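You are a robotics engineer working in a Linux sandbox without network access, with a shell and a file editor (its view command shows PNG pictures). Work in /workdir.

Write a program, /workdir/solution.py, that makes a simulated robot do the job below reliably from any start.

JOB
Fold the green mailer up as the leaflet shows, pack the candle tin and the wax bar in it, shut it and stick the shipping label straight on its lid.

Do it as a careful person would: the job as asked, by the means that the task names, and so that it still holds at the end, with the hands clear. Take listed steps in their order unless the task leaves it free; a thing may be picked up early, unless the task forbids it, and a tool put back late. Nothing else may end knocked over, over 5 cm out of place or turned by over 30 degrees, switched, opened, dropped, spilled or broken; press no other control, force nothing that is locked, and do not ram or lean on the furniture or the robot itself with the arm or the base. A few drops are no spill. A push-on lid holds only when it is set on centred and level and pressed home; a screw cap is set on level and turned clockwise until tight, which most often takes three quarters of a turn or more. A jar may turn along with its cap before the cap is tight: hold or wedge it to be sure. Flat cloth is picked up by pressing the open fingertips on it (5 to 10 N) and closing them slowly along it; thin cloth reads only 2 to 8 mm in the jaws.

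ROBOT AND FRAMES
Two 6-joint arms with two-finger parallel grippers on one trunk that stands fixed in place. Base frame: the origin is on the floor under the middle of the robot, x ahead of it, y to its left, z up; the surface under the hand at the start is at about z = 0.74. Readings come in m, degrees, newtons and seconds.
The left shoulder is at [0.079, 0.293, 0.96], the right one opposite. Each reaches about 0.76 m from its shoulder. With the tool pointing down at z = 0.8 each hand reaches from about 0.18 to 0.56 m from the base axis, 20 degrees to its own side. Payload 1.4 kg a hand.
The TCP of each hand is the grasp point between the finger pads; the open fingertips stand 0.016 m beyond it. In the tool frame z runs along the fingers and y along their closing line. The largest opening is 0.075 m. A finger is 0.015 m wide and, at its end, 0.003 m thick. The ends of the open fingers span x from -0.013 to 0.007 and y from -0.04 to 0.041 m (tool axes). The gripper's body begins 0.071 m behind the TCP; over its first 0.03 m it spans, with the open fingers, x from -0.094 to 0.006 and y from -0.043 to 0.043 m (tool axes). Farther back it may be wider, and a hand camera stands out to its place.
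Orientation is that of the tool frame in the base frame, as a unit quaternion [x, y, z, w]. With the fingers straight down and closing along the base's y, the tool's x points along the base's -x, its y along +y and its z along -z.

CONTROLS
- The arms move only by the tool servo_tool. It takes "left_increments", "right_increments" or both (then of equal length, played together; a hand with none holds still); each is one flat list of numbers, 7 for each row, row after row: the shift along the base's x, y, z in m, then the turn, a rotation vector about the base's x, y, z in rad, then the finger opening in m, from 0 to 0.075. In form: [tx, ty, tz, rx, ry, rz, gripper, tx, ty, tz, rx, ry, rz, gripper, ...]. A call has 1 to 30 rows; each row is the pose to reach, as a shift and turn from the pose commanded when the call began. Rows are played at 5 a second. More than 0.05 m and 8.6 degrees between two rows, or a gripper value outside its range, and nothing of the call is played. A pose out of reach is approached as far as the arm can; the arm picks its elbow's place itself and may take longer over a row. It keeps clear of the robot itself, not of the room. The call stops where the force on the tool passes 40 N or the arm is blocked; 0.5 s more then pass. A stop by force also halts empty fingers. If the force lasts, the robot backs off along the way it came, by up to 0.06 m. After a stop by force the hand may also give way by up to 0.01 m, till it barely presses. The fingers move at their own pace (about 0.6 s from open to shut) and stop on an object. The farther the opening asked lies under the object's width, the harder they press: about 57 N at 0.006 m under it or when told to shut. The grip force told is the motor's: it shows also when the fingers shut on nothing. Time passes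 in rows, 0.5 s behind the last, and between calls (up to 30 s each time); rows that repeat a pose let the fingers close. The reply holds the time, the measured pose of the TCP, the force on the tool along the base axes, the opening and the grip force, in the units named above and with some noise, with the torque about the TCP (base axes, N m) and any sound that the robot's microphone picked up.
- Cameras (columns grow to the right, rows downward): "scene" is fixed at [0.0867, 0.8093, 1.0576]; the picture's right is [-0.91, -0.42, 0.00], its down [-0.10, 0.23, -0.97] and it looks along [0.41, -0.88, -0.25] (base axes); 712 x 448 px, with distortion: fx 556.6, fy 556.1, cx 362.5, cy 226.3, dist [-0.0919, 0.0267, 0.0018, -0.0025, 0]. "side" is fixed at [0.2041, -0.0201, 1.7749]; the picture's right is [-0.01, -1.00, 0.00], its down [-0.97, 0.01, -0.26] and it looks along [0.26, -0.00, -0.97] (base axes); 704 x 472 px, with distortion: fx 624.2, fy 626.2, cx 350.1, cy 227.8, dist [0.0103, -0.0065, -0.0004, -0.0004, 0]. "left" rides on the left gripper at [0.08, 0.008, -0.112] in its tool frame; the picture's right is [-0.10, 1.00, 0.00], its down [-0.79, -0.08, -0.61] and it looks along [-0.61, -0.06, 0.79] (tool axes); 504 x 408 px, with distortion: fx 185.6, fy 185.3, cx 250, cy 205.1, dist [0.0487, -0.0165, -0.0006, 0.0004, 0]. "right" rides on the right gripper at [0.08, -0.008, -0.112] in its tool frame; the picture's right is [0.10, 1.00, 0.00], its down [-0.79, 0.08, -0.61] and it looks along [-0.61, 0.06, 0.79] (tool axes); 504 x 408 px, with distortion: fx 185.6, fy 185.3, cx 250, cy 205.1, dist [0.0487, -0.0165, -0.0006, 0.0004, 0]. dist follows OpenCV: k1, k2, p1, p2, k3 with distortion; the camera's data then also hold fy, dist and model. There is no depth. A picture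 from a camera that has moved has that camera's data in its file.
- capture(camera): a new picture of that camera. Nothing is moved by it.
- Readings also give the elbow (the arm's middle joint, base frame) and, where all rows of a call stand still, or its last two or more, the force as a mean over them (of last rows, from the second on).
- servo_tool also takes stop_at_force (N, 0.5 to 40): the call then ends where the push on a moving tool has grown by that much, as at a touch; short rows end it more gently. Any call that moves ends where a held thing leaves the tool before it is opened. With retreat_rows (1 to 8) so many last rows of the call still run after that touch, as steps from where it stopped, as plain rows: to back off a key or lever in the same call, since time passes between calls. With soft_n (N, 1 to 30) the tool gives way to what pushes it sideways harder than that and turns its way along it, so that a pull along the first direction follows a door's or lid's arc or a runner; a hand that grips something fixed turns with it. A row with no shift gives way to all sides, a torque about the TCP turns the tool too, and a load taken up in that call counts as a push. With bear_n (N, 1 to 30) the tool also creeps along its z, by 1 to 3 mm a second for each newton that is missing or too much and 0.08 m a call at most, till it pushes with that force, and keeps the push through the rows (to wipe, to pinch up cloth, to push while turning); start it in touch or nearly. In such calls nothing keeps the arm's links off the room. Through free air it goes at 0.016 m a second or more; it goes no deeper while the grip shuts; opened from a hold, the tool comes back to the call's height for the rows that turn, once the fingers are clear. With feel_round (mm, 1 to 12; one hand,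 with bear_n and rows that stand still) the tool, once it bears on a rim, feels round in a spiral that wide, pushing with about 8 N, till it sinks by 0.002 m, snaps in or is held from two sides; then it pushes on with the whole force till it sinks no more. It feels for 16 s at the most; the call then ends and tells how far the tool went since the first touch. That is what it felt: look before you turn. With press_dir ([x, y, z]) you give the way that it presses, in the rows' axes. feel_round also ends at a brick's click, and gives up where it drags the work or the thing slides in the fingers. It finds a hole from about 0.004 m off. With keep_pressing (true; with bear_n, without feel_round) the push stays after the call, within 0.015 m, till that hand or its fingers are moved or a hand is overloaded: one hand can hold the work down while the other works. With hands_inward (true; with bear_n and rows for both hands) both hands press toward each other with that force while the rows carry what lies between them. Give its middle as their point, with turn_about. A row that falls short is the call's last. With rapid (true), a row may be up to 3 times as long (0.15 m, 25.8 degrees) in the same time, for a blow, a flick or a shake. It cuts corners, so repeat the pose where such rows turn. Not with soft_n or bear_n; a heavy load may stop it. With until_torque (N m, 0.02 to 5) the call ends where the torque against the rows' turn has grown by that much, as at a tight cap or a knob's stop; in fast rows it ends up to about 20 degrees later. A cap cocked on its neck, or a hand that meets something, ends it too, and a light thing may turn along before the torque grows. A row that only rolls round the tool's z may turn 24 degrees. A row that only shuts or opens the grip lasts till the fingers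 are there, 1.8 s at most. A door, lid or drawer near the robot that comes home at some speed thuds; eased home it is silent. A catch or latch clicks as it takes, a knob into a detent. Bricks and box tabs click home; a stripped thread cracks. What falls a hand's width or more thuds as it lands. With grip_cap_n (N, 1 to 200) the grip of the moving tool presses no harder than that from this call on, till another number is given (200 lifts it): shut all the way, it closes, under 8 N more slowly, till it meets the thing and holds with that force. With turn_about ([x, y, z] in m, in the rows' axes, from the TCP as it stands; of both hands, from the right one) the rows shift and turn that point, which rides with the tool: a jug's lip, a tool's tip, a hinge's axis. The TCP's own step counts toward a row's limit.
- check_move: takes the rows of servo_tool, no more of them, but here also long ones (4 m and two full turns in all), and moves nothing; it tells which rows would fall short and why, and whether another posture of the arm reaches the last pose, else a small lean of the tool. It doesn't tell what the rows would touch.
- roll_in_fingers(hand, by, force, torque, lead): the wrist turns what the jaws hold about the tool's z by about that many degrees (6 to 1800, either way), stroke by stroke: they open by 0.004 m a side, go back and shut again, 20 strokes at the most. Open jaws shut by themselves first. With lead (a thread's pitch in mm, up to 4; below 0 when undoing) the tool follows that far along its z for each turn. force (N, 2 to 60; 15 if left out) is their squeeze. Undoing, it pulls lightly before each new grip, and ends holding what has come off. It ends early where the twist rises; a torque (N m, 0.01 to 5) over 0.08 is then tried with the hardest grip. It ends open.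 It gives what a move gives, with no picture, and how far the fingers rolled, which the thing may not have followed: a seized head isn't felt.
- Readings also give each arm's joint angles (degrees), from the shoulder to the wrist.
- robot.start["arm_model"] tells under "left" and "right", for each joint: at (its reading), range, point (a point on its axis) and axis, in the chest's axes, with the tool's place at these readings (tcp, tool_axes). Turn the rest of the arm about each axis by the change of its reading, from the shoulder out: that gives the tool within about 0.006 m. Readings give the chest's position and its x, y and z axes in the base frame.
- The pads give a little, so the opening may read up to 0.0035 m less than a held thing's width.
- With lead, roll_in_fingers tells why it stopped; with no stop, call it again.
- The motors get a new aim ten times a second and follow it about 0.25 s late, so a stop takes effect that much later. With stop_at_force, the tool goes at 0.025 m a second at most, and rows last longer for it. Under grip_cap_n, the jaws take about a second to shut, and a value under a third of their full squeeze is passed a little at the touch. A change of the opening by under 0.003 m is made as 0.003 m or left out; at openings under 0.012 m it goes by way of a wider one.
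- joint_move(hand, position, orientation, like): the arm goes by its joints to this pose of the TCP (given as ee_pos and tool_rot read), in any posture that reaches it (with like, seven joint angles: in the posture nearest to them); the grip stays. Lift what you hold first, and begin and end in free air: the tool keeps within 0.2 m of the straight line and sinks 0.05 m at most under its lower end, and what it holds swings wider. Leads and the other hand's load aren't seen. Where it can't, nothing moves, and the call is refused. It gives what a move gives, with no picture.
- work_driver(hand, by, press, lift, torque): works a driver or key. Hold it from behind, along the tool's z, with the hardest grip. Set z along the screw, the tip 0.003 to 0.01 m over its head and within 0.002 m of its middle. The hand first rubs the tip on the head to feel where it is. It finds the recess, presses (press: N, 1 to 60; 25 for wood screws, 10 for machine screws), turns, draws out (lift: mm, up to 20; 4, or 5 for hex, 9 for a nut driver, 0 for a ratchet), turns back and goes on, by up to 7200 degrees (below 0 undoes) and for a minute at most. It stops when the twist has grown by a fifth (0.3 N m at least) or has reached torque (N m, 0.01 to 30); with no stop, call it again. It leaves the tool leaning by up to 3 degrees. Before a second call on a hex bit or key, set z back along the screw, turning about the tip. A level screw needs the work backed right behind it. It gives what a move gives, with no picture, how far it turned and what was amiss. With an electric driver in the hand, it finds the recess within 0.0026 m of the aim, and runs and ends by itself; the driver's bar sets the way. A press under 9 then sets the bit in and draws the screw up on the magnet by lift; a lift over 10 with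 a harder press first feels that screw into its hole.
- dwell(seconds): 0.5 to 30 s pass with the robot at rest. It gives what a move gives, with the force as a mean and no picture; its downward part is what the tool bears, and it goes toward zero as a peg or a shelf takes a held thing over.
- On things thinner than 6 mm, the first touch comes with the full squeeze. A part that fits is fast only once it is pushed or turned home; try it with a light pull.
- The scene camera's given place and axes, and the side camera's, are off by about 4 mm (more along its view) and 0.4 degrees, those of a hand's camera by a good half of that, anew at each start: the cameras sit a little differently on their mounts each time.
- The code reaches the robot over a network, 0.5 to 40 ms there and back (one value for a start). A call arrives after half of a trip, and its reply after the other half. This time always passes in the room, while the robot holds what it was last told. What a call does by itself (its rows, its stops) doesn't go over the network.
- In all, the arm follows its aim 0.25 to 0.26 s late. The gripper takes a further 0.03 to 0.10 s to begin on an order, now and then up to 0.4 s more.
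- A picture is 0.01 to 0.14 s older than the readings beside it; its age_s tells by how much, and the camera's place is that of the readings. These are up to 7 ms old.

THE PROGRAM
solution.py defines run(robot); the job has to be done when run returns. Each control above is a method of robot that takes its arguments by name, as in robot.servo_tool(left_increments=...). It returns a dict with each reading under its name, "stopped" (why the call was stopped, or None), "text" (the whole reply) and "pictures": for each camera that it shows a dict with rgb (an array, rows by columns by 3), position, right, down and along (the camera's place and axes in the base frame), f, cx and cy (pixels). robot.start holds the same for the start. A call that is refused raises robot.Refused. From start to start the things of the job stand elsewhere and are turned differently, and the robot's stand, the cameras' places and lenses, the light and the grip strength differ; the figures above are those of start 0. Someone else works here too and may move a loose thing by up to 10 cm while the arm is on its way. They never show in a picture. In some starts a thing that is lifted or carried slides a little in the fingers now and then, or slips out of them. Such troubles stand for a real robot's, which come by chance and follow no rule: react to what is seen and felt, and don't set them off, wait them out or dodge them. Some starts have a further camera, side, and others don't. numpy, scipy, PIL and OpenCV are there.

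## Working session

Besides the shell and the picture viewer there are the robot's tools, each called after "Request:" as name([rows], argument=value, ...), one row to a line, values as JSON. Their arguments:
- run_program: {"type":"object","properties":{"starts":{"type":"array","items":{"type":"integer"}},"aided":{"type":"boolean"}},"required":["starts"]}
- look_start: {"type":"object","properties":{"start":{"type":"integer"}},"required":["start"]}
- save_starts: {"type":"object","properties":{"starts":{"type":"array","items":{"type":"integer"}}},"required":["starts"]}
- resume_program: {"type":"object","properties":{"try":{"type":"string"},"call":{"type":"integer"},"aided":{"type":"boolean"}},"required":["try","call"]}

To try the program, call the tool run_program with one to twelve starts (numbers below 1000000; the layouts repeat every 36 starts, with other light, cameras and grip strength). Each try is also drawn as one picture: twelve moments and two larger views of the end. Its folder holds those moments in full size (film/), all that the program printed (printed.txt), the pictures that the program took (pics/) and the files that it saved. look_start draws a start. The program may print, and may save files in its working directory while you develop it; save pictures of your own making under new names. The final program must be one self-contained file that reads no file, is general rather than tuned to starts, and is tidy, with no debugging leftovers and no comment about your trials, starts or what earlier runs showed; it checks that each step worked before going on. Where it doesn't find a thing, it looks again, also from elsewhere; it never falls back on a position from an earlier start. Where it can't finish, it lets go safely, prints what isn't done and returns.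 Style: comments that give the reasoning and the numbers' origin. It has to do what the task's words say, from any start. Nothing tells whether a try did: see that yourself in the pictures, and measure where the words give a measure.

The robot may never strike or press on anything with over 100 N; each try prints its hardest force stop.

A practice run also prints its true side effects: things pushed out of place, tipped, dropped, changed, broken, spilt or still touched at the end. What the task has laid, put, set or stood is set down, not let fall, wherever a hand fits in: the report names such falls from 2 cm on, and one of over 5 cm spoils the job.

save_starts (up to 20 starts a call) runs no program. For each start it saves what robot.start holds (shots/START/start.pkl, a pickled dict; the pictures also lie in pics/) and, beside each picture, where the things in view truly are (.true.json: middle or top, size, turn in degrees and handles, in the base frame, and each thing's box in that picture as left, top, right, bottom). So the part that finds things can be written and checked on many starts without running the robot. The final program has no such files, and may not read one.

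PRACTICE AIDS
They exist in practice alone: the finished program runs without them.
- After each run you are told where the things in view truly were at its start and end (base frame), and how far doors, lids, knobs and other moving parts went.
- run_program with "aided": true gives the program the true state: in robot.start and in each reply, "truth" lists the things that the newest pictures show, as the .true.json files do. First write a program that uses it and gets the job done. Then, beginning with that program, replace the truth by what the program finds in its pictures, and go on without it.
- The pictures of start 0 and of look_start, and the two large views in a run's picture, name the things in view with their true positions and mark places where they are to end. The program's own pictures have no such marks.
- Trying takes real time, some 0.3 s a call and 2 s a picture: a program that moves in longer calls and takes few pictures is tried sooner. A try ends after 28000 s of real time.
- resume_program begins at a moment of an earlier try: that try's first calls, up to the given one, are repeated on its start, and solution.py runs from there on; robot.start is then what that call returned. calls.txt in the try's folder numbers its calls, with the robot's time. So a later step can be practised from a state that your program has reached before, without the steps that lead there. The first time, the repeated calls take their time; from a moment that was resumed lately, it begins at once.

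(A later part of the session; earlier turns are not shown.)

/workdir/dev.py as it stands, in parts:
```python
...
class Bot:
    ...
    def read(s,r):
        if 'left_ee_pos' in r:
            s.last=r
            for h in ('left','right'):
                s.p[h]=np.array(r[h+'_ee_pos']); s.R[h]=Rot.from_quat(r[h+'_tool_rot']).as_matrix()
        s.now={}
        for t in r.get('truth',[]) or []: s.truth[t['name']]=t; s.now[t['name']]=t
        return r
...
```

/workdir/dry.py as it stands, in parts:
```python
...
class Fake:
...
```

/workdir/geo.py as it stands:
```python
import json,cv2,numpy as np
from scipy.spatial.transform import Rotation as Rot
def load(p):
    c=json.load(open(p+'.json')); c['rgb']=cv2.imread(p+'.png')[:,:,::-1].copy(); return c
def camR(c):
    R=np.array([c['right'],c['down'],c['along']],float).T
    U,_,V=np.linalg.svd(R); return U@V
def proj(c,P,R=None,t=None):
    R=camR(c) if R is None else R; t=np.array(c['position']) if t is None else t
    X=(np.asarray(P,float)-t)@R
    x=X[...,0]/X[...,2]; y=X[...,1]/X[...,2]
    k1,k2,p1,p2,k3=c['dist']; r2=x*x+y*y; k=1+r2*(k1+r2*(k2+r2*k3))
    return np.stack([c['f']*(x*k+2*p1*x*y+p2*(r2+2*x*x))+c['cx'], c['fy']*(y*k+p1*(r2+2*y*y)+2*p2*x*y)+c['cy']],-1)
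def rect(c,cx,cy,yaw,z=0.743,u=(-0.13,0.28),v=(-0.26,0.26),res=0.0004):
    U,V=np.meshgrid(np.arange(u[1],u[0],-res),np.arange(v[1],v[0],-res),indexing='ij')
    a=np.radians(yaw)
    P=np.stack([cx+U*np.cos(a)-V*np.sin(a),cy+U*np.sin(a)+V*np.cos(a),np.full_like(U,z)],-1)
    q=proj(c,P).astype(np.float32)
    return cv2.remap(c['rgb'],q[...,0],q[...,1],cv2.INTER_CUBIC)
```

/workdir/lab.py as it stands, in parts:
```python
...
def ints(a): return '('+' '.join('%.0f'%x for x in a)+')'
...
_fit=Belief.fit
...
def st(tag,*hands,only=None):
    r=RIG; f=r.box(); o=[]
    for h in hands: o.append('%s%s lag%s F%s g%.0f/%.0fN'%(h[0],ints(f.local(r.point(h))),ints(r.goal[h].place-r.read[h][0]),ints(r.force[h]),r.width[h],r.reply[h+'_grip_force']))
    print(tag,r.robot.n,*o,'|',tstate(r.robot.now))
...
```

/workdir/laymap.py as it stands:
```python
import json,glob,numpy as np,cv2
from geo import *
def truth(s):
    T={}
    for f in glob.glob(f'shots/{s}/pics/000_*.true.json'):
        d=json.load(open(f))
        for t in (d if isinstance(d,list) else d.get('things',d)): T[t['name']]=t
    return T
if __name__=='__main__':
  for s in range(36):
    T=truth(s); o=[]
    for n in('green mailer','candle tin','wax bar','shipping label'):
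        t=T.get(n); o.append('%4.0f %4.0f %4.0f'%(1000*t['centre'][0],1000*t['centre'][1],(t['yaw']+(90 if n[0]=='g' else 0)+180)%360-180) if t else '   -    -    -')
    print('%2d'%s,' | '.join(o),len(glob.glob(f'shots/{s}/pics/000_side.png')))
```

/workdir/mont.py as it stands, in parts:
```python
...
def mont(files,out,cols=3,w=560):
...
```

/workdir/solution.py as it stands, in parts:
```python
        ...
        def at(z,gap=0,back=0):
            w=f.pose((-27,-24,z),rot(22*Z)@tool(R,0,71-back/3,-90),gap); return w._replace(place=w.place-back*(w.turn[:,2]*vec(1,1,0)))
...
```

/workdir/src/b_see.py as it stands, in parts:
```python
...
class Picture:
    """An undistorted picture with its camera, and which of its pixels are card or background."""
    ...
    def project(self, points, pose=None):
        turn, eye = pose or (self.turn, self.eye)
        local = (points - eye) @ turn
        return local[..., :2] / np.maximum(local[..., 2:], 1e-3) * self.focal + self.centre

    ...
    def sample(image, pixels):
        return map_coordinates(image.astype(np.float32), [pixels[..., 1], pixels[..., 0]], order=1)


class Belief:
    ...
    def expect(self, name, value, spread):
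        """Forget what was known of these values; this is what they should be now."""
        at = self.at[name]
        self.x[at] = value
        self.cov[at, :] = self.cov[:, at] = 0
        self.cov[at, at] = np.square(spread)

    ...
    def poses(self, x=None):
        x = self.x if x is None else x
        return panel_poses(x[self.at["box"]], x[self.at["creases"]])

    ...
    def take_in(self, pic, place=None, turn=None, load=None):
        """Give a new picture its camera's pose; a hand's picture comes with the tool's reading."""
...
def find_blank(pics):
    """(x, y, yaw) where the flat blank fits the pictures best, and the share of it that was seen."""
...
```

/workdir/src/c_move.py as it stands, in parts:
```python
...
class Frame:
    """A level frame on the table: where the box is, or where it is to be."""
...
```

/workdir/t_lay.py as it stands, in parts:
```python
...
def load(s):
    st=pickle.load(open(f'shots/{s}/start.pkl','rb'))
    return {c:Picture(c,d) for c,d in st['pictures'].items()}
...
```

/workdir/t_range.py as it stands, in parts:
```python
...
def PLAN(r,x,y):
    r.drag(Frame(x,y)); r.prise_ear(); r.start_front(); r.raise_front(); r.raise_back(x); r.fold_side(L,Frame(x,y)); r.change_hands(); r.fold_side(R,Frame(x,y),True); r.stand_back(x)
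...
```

```bash
cd /workdir; python3 t_lay.py 2>/dev/null | head -45
```

```text
 0 e222 m321 M688 r-488|  432  -19   -1| 351  291| 488  309  -94| 538 -319    3 [684, 688, 692, 692, 704] L
 1 e418 m351 M740 r-204|  480  -19   15| 321  145| 619  284  -50| 607 -335  -13 [504, 748, 752, 756, 760] L
 2 e246 m349 M734 r-204|  474  -16   12| 685  241| 546  280  140| 536 -326   19 [828, 788, 780, 772, 764] R
 3 e418 m151 M536 r-444|  276   21  -12| 390  376| 567  325  -54| 455 -239    9 [648, 652, 656, 660, 0] R
 4 e418 m258 M645 r-204|  385  -56   13| 568  266| 467  167 -134| 548 -305  -34 [728, 732, 740, 968, 0] L
 5 e418 m236 M631 r-340|  376  122   24| 327  472| 517  379  -30| 504 -110  -24 [0, 724, 724, 728, 728] L
 6 e418 m242 M624 r-488|  364  -62   -9| 416  229| 512  225  -37| 354 -375   15 [680, 688, 696, 704, 0] R
 7 e418 m209 M603 r-204|  348   37   23| 512  335| 416  380  172| 453 -261  -32 [688, 628, 644, 660, 676] L
 8 e418 m230 M599 r-472|  342   17    2| 459  214| 654  278   80| 354 -405   32 [644, 656, 664, 676, 936] R
 9 e418 m253 M642 r-252|  513  -48 -165| 450  362| 709  394 -113| 620 -273   -6 [0, 792, 772, 752, 732] R
10 e418 m329 M723 r-204|  471   72  -26| 552  358| 454  507   42| 445 -259   16 [912, 788, 788, 784, 784] R
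11 e418 m199 M593 r-204|  336  -42  -21| 528  185| 439  279 -125| 362 -444   -4 [676, 696, 716, 736, 948] R
12 e418 m307 M701 r-204|  451  124   28| 506  386| 643  379  -54| 578 -313   10 [0, 812, 812, 812, 812] L
13 e418 m238 M632 r-204|  488   45 -152| 682  336| 571  271  -94| 596 -249   20 [0, 784, 780, 776, 772] R
14 e418 m232 M625 r-492|  367  -50  -19| 378  300| 522  187   23| 486 -299   -8 [688, 664, 636, 620, 752] R
15 e418 m211 M596 r-376|  336   -6   12| 315  319| 437  314  -19| 477 -394  -15 [700, 692, 684, 0, 0] R
16 e418 m334 M728 r-496|  478  -36   28| 428  285| 482  201    0| 641 -398    8 [796, 788, 780, 768, 788] R
17 e418 m233 M627 r-236|  376  -84   27| 363  270| 452  159 -151| 505 -394   28 [696, 692, 688, 680, 0] L
18 e418 m287 M689 r-492|  521  -42 -142| 460  294| 667  323  159| 584 -333  -18 [816, 792, 768, 748, 736] R
19 e418 m181 M554 r-492|  296  -57   -4| 448  355| 308  245 -166| 370 -384  -11 [624, 588, 596, 848, 0] R
20 e418 m298 M674 r-204|  415    4   -5| 532  243| 627  405  169| 454 -318  -15 [752, 768, 788, 804, 0] R
21 e198 m329 M720 r-284|  461   65   17| 657  315| 569  405  -70| 628 -242   -6 [0, 800, 804, 808, 812] R
22 e418 m239 M637 r-380|  482  -71  147| 447  192| 591  188  -18| 586 -436    7 [728, 732, 732, 736, 0] R
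23 e418 m362 M744 r-204|  484  115   -9| 687  344| 410  361  -93| 438 -342   14 [744, 748, 756, 816, 0] L
24 e418 m210 M579 r-204|  322  174   -2| 456  513| 540  401   84| 477 -217   29 [648, 660, 672, 680, 692] R
25 e418 m276 M670 r-204|  415  -60   23| 518  258| 414  225    4| 578 -348   21 [760, 740, 724, 704, 828] R
26 e418 m214 M583 r-388|  326   17    2| 334  460| 411  292 -117| 444 -267   23 [816, 684, 680, 676, 672] L
27 e418 m337 M721 r-204|  461   63  -11| 617  277| 476  412 -109| 573 -211    4 [0, 768, 776, 792, 804] L
28 e418 m293 M666 r-204|  408 -121    4| 355  308| 644  167 -142| 564 -400   10 [740, 748, 756, 764, 0] L
29 e418 m240 M634 r-204|  378  -41  -22| 387  238| 492  373 -102| 520 -300  -16 [896, 652, 628, 612, 588] R
30 e418 m260 M649 r-204|  389  172   15| 370  452| 523  415  -90| 534 -181   -1 [992, 776, 772, 772, 768] R
31 e418 m269 M654 r-272|  394 -100  -12| 453  238| 627  271 -130| 531 -342   11 [720, 724, 732, 0, 0] R
32 e418 m310 M706 r-384|  462   82  -32| 432  306| 681  177 -147| 610 -201    3 [0, 776, 788, 796, 808] L
33 e418 m334 M717 r-388|  457  121   10| 531  355| 404  436  110| 568 -283  -10 [720, 720, 724, 728, 732] R
34 e418 m299 M675 r-388|  416  168    5| 455  467| 591  387 -117| 571 -237    2 [0, 776, 752, 724, 696] R
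35 e226 m309 M685 r-204|  426 -141   -5| 451  144| 645  107  -23| 602 -388  -11 [808, 804, 804, 800, 0] R
```

Request:
save_starts(starts=[136,137,138,139,140,141,142,143,144,145,146,147,148,149,150,151,152,153,154,155])

```text
shots/136: start.pkl, pics/000_scene.true.json, pics/000_right.true.json, pics/000_left.true.json, pics/000_side.true.json
shots/137: start.pkl, pics/000_scene.true.json, pics/000_right.true.json, pics/000_left.true.json, pics/000_side.true.json
shots/138: start.pkl, pics/000_scene.true.json, pics/000_right.true.json, pics/000_left.true.json, pics/000_side.true.json
shots/139: start.pkl, pics/000_scene.true.json, pics/000_right.true.json, pics/000_left.true.json, pics/000_side.true.json
shots/140: start.pkl, pics/000_scene.true.json, pics/000_right.true.json, pics/000_left.true.json, pics/000_side.true.json
shots/141: start.pkl, pics/000_scene.true.json, pics/000_right.true.json, pics/000_left.true.json, pics/000_side.true.json
shots/142: start.pkl, pics/000_scene.true.json, pics/000_right.true.json, pics/000_left.true.json, pics/000_side.true.json
shots/143: start.pkl, pics/000_scene.true.json, pics/000_right.true.json, pics/000_left.true.json, pics/000_side.true.json
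shots/144: start.pkl, pics/000_scene.true.json, pics/000_right.true.json, pics/000_left.true.json, pics/000_side.true.json
shots/145: start.pkl, pics/000_scene.true.json, pics/000_right.true.json, pics/000_left.true.json, pics/000_side.true.json
shots/146: start.pkl, pics/000_scene.true.json, pics/000_right.true.json, pics/000_left.true.json, pics/000_side.true.json
shots/147: start.pkl, pics/000_scene.true.json, pics/000_right.true.json, pics/000_left.true.json, pics/000_side.true.json
shots/148: start.pkl, pics/000_scene.true.json, pics/000_right.true.json, pics/000_left.true.json, pics/000_side.true.json
shots/149: start.pkl, pics/000_scene.true.json, pics/000_right.true.json, pics/000_left.true.json, pics/000_side.true.json
shots/150: start.pkl, pics/000_scene.true.json, pics/000_right.true.json, pics/000_left.true.json, pics/000_side.true.json
shots/151: start.pkl, pics/000_scene.true.json, pics/000_right.true.json, pics/000_left.true.json, pics/000_side.true.json
shots/152: start.pkl, pics/000_scene.true.json, pics/000_right.true.json, pics/000_left.true.json, pics/000_side.true.json
shots/153: start.pkl, pics/000_scene.true.json, pics/000_right.true.json, pics/000_left.true.json, pics/000_side.true.json
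shots/154: start.pkl, pics/000_scene.true.json, pics/000_right.true.json, pics/000_left.true.json, pics/000_side.true.json
shots/155: start.pkl, pics/000_scene.true.json, pics/000_right.true.json, pics/000_left.true.json, pics/000_side.true.json
```

```bash
cd /workdir && cat laymap.py | head -30; cat t_wood.py; cat t_top.py; cat mont.py
```

```text
import json,glob,numpy as np,cv2
from geo import *
def truth(s):
    T={}
    for f in glob.glob(f'shots/{s}/pics/000_*.true.json'):
        d=json.load(open(f))
        for t in (d if isinstance(d,list) else d.get('things',d)): T[t['name']]=t
    return T
if __name__=='__main__':
  for s in range(36):
    T=truth(s); o=[]
    for n in('green mailer','candle tin','wax bar','shipping label'):
        t=T.get(n); o.append('%4.0f %4.0f %4.0f'%(1000*t['centre'][0],1000*t['centre'][1],(t['yaw']+(90 if n[0]=='g' else 0)+180)%360-180) if t else '   -    -    -')
    print('%2d'%s,' | '.join(o),len(glob.glob(f'shots/{s}/pics/000_side.png')))
import sys
from t_lay import *
from mont import mont
ims=[]
for s in map(int,sys.argv[2:]):
    P=load(s)
    for c in sys.argv[1].split(','):
        p=P[c]; sm=np.log(cv2.GaussianBlur(p.rgb.astype(np.float32),(0,0),0.8)+6)
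        a=np.stack([sm[...,0]-sm[...,2],2*sm[...,1]-sm[...,0]-sm[...,2],sm.mean(-1)],-1)
        m=np.stack([from_above(p,a[...,k]) for k in range(3)],-1)
        sel=(MAP_X[:,None]>350)&(MAP_X[:,None]<600)&(abs(MAP_Y)<400)&(m[...,0]>0.3)&(m[...,2]>4)&(m[...,1]<0.4)
        med=np.median(m[sel],0); print(s,c,np.round(med*100),np.round(100*np.percentile(m[sel]-med,[2,98],axis=0).T.ravel()))
        d=(m-med)[::-1,::-1][20:235,25:335]
        im=np.clip(128+np.stack([d[...,0]*350]*3,-1),0,255).astype(np.uint8); cv2.putText(im,'%d %s'%(s,c),(3,14),0,0.5,(0,0,255),1); ims.append(im)
mont(ims,'v/a.png',4,400)
import sys
from t_lay import *
from mont import mont
ims=[]
for s in map(int,sys.argv[2:]):
    P=load(s)
    for c in sys.argv[1].split(','):
        p=P[c]; im=np.stack([from_above(p,p.rgb[...,k]) for k in(2,1,0)],-1).astype(np.uint8)[::-1,::-1]
        im=np.ascontiguousarray(im[20:235,25:335]); cv2.putText(im,'%d %s'%(s,c),(3,14),0,0.5,(0,0,255),1)
        for x in(200,300,400,600): r=int((MAP_X[-1]-x)/4)-20; cv2.line(im,(0,r),(8,r),(0,0,255),1)
        ims.append(im)
mont(ims,'v/a.png',4,420)
import sys,cv2,numpy as np
def mont(files,out,cols=3,w=560):
    ims=[]
    for f in files:
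        im=cv2.imread(f) if isinstance(f,str) else f
        if im is None: continue
        h=int(im.shape[0]*w/im.shape[1]); im=cv2.resize(im,(w,h),interpolation=cv2.INTER_AREA if w<im.shape[1] else cv2.INTER_CUBIC)
        if isinstance(f,str): cv2.putText(im,f[-26:],(4,14),0,0.45,(0,255,255),1)
        ims.append(im)
    H=max(i.shape[0] for i in ims)
    ims=[np.pad(i,((0,H-i.shape[0]),(0,0),(0,0))) for i in ims]
    while len(ims)%cols: ims.append(np.zeros_like(ims[0]))
    cv2.imwrite(out,np.vstack([np.hstack(ims[i:i+cols]) for i in range(0,len(ims),cols)]))
if __name__=='__main__':
    mont(sys.argv[4:],sys.argv[1],int(sys.argv[2]),int(sys.argv[3]))
```

```bash
cd /workdir && python3 - <<'E'
from t_lay import *
for s in (136,28,137,29,153,9):
    T=truth(s); print(s,[(n[:5],np.round(1000*vec(*T[n]['centre'][:2])).tolist(),round(T[n]['yaw'])) for n in T if 'centre' in T[n] and ' ' in n and not n.startswith('green mailer ')])
from mont import mont
ims=[]
for s in (137,153,147,140):
    P=load(s)
    for c in('side','scene'): ims.append(np.ascontiguousarray(P[c].rgb[:,:,::-1]))
mont(ims[:4],'v/a.png',2,704)
E
```

```text
136 [('green', [408.0, -121.0], -86), ('candl', [355.0, 308.0], -101), ('wax b', [644.0, 167.0], -142), ('shipp', [564.0, -400.0], -80)]
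28 [('green', [408.0, -121.0], -86), ('candl', [355.0, 308.0], -101), ('wax b', [644.0, 167.0], -142), ('shipp', [564.0, -400.0], -80)]
137 [('green', [378.0, -41.0], -112), ('candl', [387.0, 238.0], 162), ('wax b', [491.0, 374.0], -102), ('shipp', [520.0, -299.0], -106)]
29 [('green', [378.0, -41.0], -112), ('candl', [387.0, 238.0], 162), ('wax b', [492.0, 373.0], -102), ('shipp', [520.0, -300.0], -106)]
153 [('green', [513.0, -48.0], 105), ('candl', [450.0, 362.0], -122), ('wax b', [709.0, 395.0], -113), ('shipp', [620.0, -273.0], -96)]
9 [('green', [513.0, -48.0], 105), ('candl', [450.0, 362.0], -122), ('wax b', [709.0, 394.0], -113), ('shipp', [620.0, -273.0], -96)]
```

View /workdir/v/a.png

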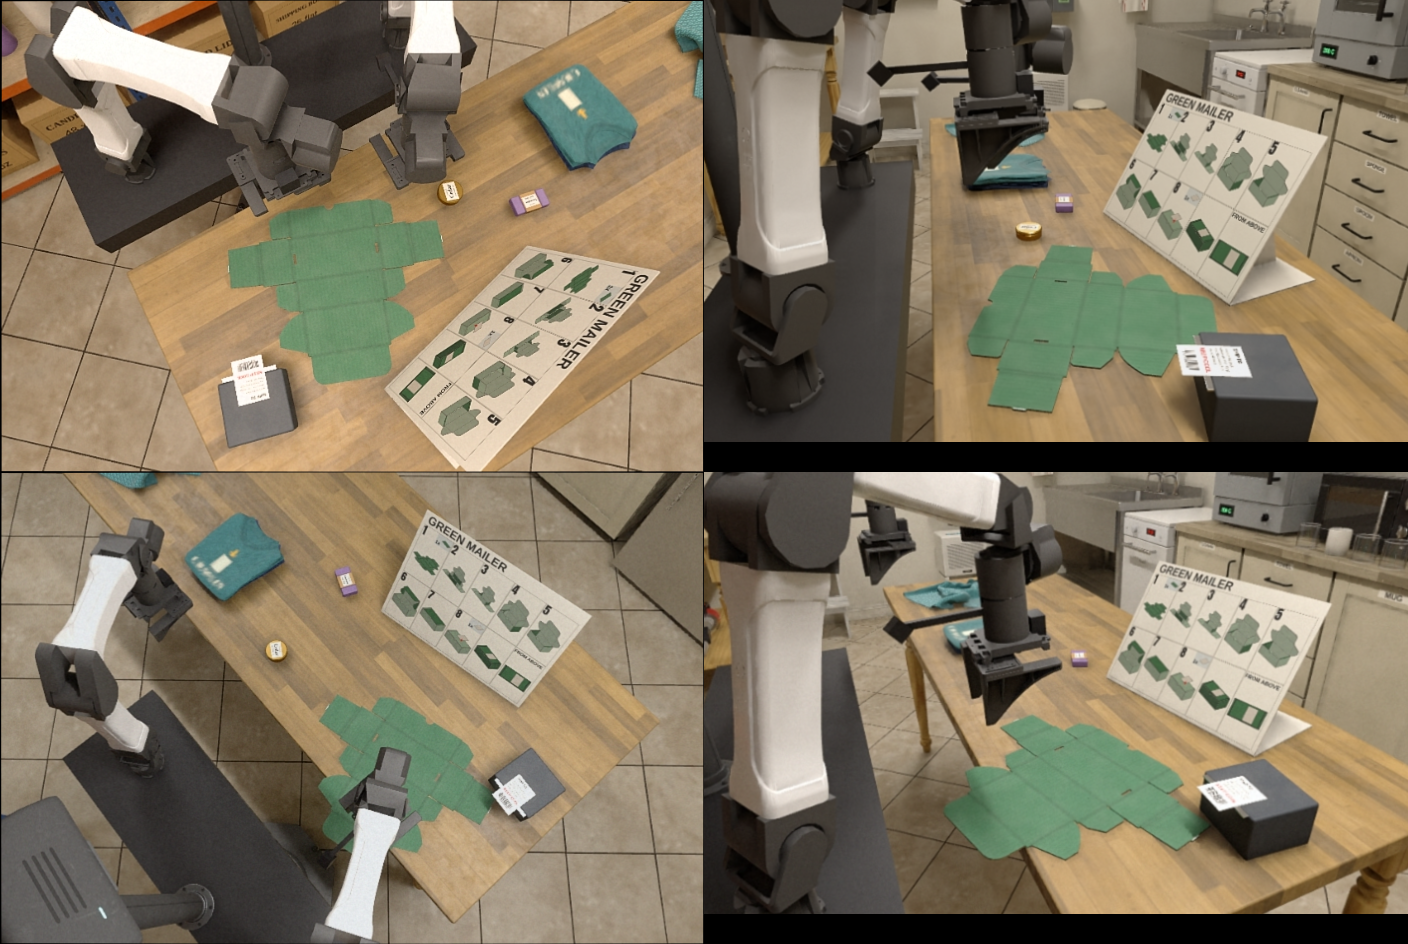

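```bash
cd /workdir && cat > t_crop.py <<'E'
import sys
from t_lay import *
def crop(p,t,top,half=56,cell=0.8,yaw=None):
    c=1000*vec(*t['centre']); f=Frame(c[0],c[1],t['yaw'] if yaw is None else yaw); g=np.arange(-half,half,cell)
    P=f.origin+np.stack(np.meshgrid(g,g,[top],indexing='ij'),-1)[:,:,0]@f.turn.T
    px=p.project(P); return np.stack([p.sample(p.rgb[...,k],px) for k in(2,1,0)],-1).astype(np.uint8)
if __name__=='__main__':
  rows=[]
  for n,top,h in(('candle tin',20,'left'),('wax bar',18,'left'),('shipping label',75,'right')):
    for c in('side','scene',h):
        rows.append(np.hstack([crop(load(s)[c],truth(s)[n],top,cell=1) for s in (0,3,8,13,19,24,26,137,141,146,150,155)]))
  cv2.imwrite('v/a.png',np.vstack(rows))
  for n in('candle tin','wax bar','shipping label'): print(truth(0)[n])
E
python3 t_crop.py
```

```text
{'name': 'candle tin', 'centre': [0.351, 0.291, 0.75], 'size': [0.054, 0.054, 0.02], 'yaw': -88.0, 'tilt': 0, 'foot_top_z': [0.74, 0.76], 'box': [299, 97, 338, 137]}
{'name': 'wax bar', 'centre': [0.488, 0.309, 0.749], 'size': [0.076, 0.04, 0.018], 'yaw': -94.0, 'tilt': 0, 'foot_top_z': [0.74, 0.758], 'box': [303, 178, 342, 199]}
{'name': 'shipping label', 'centre': [0.538, -0.319, 0.815], 'size': [0.056, 0.078, 0.0], 'yaw': -87.0, 'tilt': 0, 'foot_top_z': [0.815, 0.816], 'box': [-6, 239, 49, 265]}
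```

View /workdir/v/a.png

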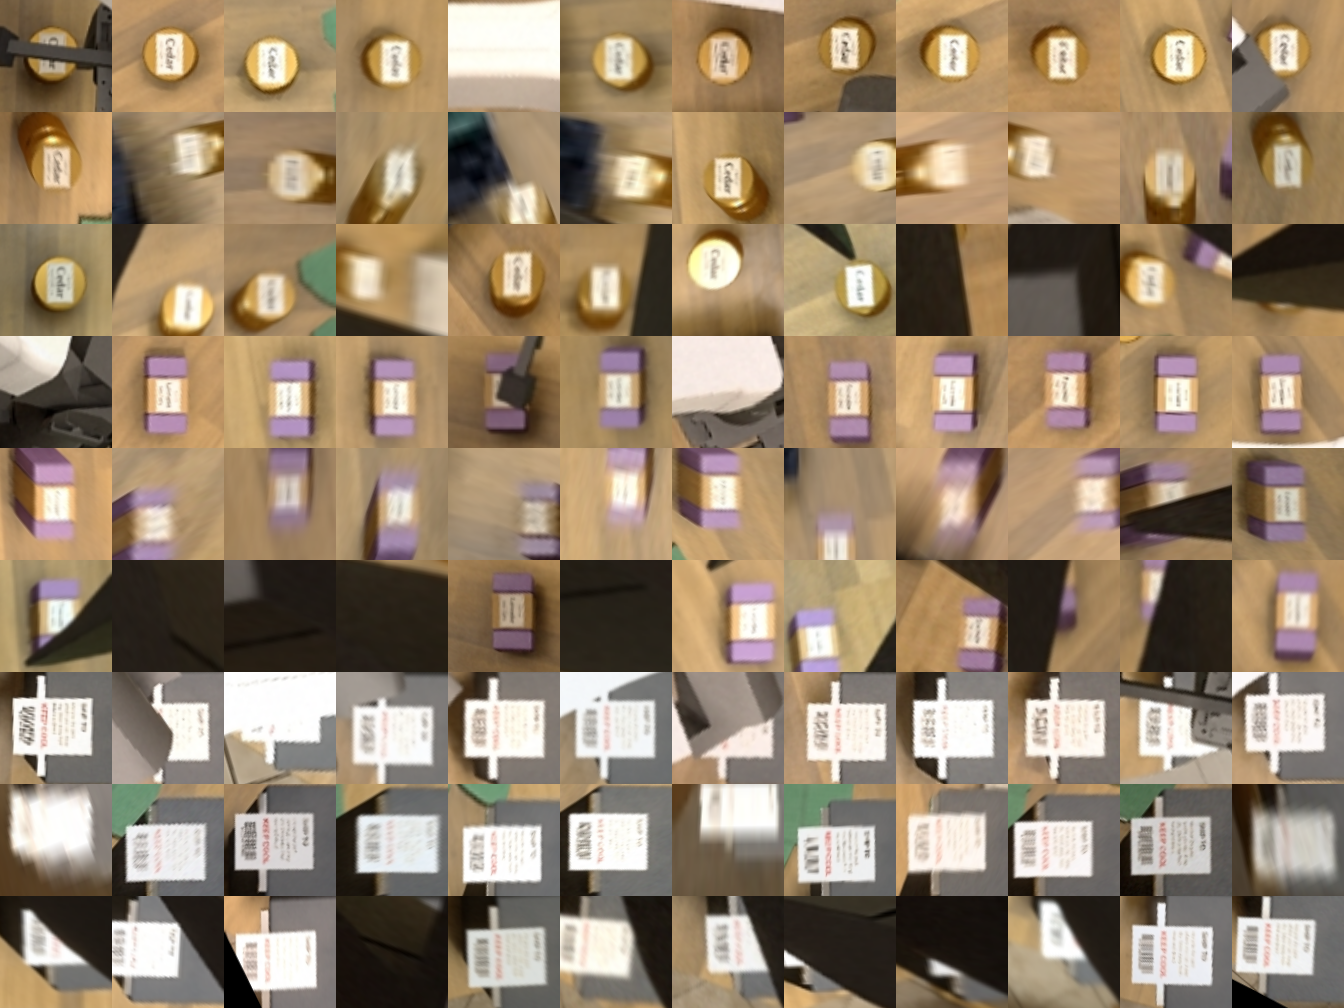

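```bash
cd /workdir
cat > t_cal.py <<'E'
"""start pictures, calibrated on the blank"""
import sys,io,os,pickle,lab,dry
from lab import *
from multiprocessing import Pool
STARTS=list(range(36))+list(range(136,156))
def cal(s):
    f=dry.Fake(s); r=Rig(f); st=f.start
    def pic(c):
        p=Picture(c,st['pictures'][c]); r.belief.take_in(p,*((*r.read[c],np.zeros(3)) if c in SIGN else ())); return p
    P=[pic(c) for c in r.fixed]; (x,y,yaw),sc=find_blank(P)
    r.belief.expect("box",(x,y,TABLE,0,0,yaw),(8,8,0.3,0.2,0.2,3)); lab._fit(r.belief,P)
    for c in SIGN: P.append(pic(c)); lab._fit(r.belief,P[-1:])
    return {p.camera:(p.turn,p.eye) for p in P},r.belief['box']
def loadcal(s):
    from t_lay import load
    P=load(s); poses,box=pickle.load(open('/workdir/v/cal.pkl','rb'))[s]
    for c,p in P.items(): p.turn,p.eye=poses[c]
    return P,box
if __name__=='__main__':
    pickle.dump(dict(zip(STARTS,Pool(os.cpu_count()).map(cal,STARTS))),open('v/cal.pkl','wb'))
E
nproc; time python3 t_cal.py
cat > t_col.py <<'E'
from t_cal import *
from laymap import truth
def feats(p):
    lg=np.log(cv2.GaussianBlur(p.rgb.astype(np.float32),(0,0),0.6)+6); F=np.stack([lg[...,0]-lg[...,2],lg[...,1]-(lg[...,0]+lg[...,2])/2,lg.mean(-1)],-1)
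    g=np.stack(np.meshgrid(np.arange(350,750,8.),np.arange(-450,500,8.),[TABLE],indexing='ij'),-1).reshape(-1,3); px=p.project(g)
    S=np.stack([p.sample(F[...,k],px) for k in range(3)],-1); ok=(S[:,0]>0.27)&(S[:,1]<0.2)&(S[:,2]>3.9); m=np.median(S[ok],0)
    F[...,0]/=m[0]; F[...,1:]-=m[1:]; return F,m
parts={'tinwhite':('candle tin',20,[(u,v) for u in(-14,-7,0,7,14) for v in(-9,9)]),'gold':('candle tin',20,[(u,v) for u in(-7,0,7) for v in(-20,20)]),
 'purple':('wax bar',18,[(u,v) for u in(-29,29) for v in(-10,0,10)]),'band':('wax bar',18,[(u,v) for u in(-8,8) for v in(-15,15)]),'wood':('wax bar',0,[(u,v) for u in(-65,0,65) for v in(-50,50)]),
 'label':('shipping label',75,[(u,v) for u in(-22,22) for v in(-10,10,30)]),'feeder':('shipping label',75,[(u,v) for u in(-45,45) for v in(10,30,60)])}
from collections import defaultdict
D=defaultdict(list)
for s in STARTS:
    P,_=loadcal(s); T=truth(s)
    for c in('side','left','right'):
        p=P[c]; F,m=feats(p); D['ref',c].append(m)
        for k,(n,z,pts) in parts.items():
            if c==('left' if n[0]=='s' else 'right'): continue
            t=T[n]; f=Frame(*1000*vec(*t['centre'][:2]),t['yaw']); px=p.project(np.array([f.at(*q,z) for q in pts]))
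            v=np.median([p.sample(F[...,i],px) for i in range(3)],1)
            if v[2]>-1.0 and v[0]!=0: D[k,c].append(v)
for k,v in sorted(D.items()): print(k,len(v),*[ints(100*np.percentile(np.array(v)[:,i],[3,15,50,85,97])) for i in range(3)])
E
python3 t_col.py
```

```text
2
('band', 'left') 39 (53 59 72 82 101) (-7 -5 -3 -2 -0) (-67 1 23 27 28)
('band', 'side') 56 (16 33 80 88 98) (-7 -4 -2 -1 -0) (-81 -41 18 23 25)
('feeder', 'right') 23 (-6 -2 6 29 49) (-8 -8 -7 -6 -4) (-87 -75 -21 -19 -15)
('feeder', 'side') 56 (-12 -7 3 14 26) (-8 -7 -7 -6 -6) (-26 -20 -18 -15 -12)
('gold', 'left') 47 (57 109 144 182 192) (-2 5 10 16 19) (-85 -45 -11 12 32)
('gold', 'side') 55 (19 63 161 196 207) (-6 2 13 16 19) (-68 -33 -12 6 33)
('label', 'right') 24 (-0 2 6 29 48) (-8 -8 -7 -6 -3) (-54 -32 46 54 56)
('label', 'side') 56 (-6 -0 4 10 23) (-8 -7 -6 -6 -5) (12 41 49 54 60)
('purple', 'left') 39 (-25 -13 5 38 40) (-31 -31 -28 -17 -12) (-61 -54 13 17 18)
('purple', 'side') 56 (-21 -14 -3 12 27) (-30 -29 -27 -12 -6) (-69 -22 11 15 16)
('ref', 'left') 56 (43 49 55 60 62) (7 7 8 9 10) (485 491 498 506 512)
('ref', 'right') 56 (45 48 52 57 59) (5 6 7 8 9) (486 492 500 510 519)
('ref', 'side') 56 (42 46 50 55 59) (6 6 7 8 9) (490 494 501 507 515)
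('tinwhite', 'left') 46 (10 18 27 52 71) (-7 -6 -5 -3 2) (-51 17 44 49 50)
('tinwhite', 'side') 55 (14 20 36 58 88) (-6 -5 -3 -0 2) (-69 -1 35 45 49)
('wood', 'left') 47 (66 86 99 105 110) (-3 -2 -0 1 2) (-74 -65 -5 0 3)
('wood', 'side') 56 (22 51 103 108 112) (-7 -3 0 1 2) (-60 -22 -5 -0 3)
real	0m52.261s
user	1m39.813s
sys	0m0.996s
```

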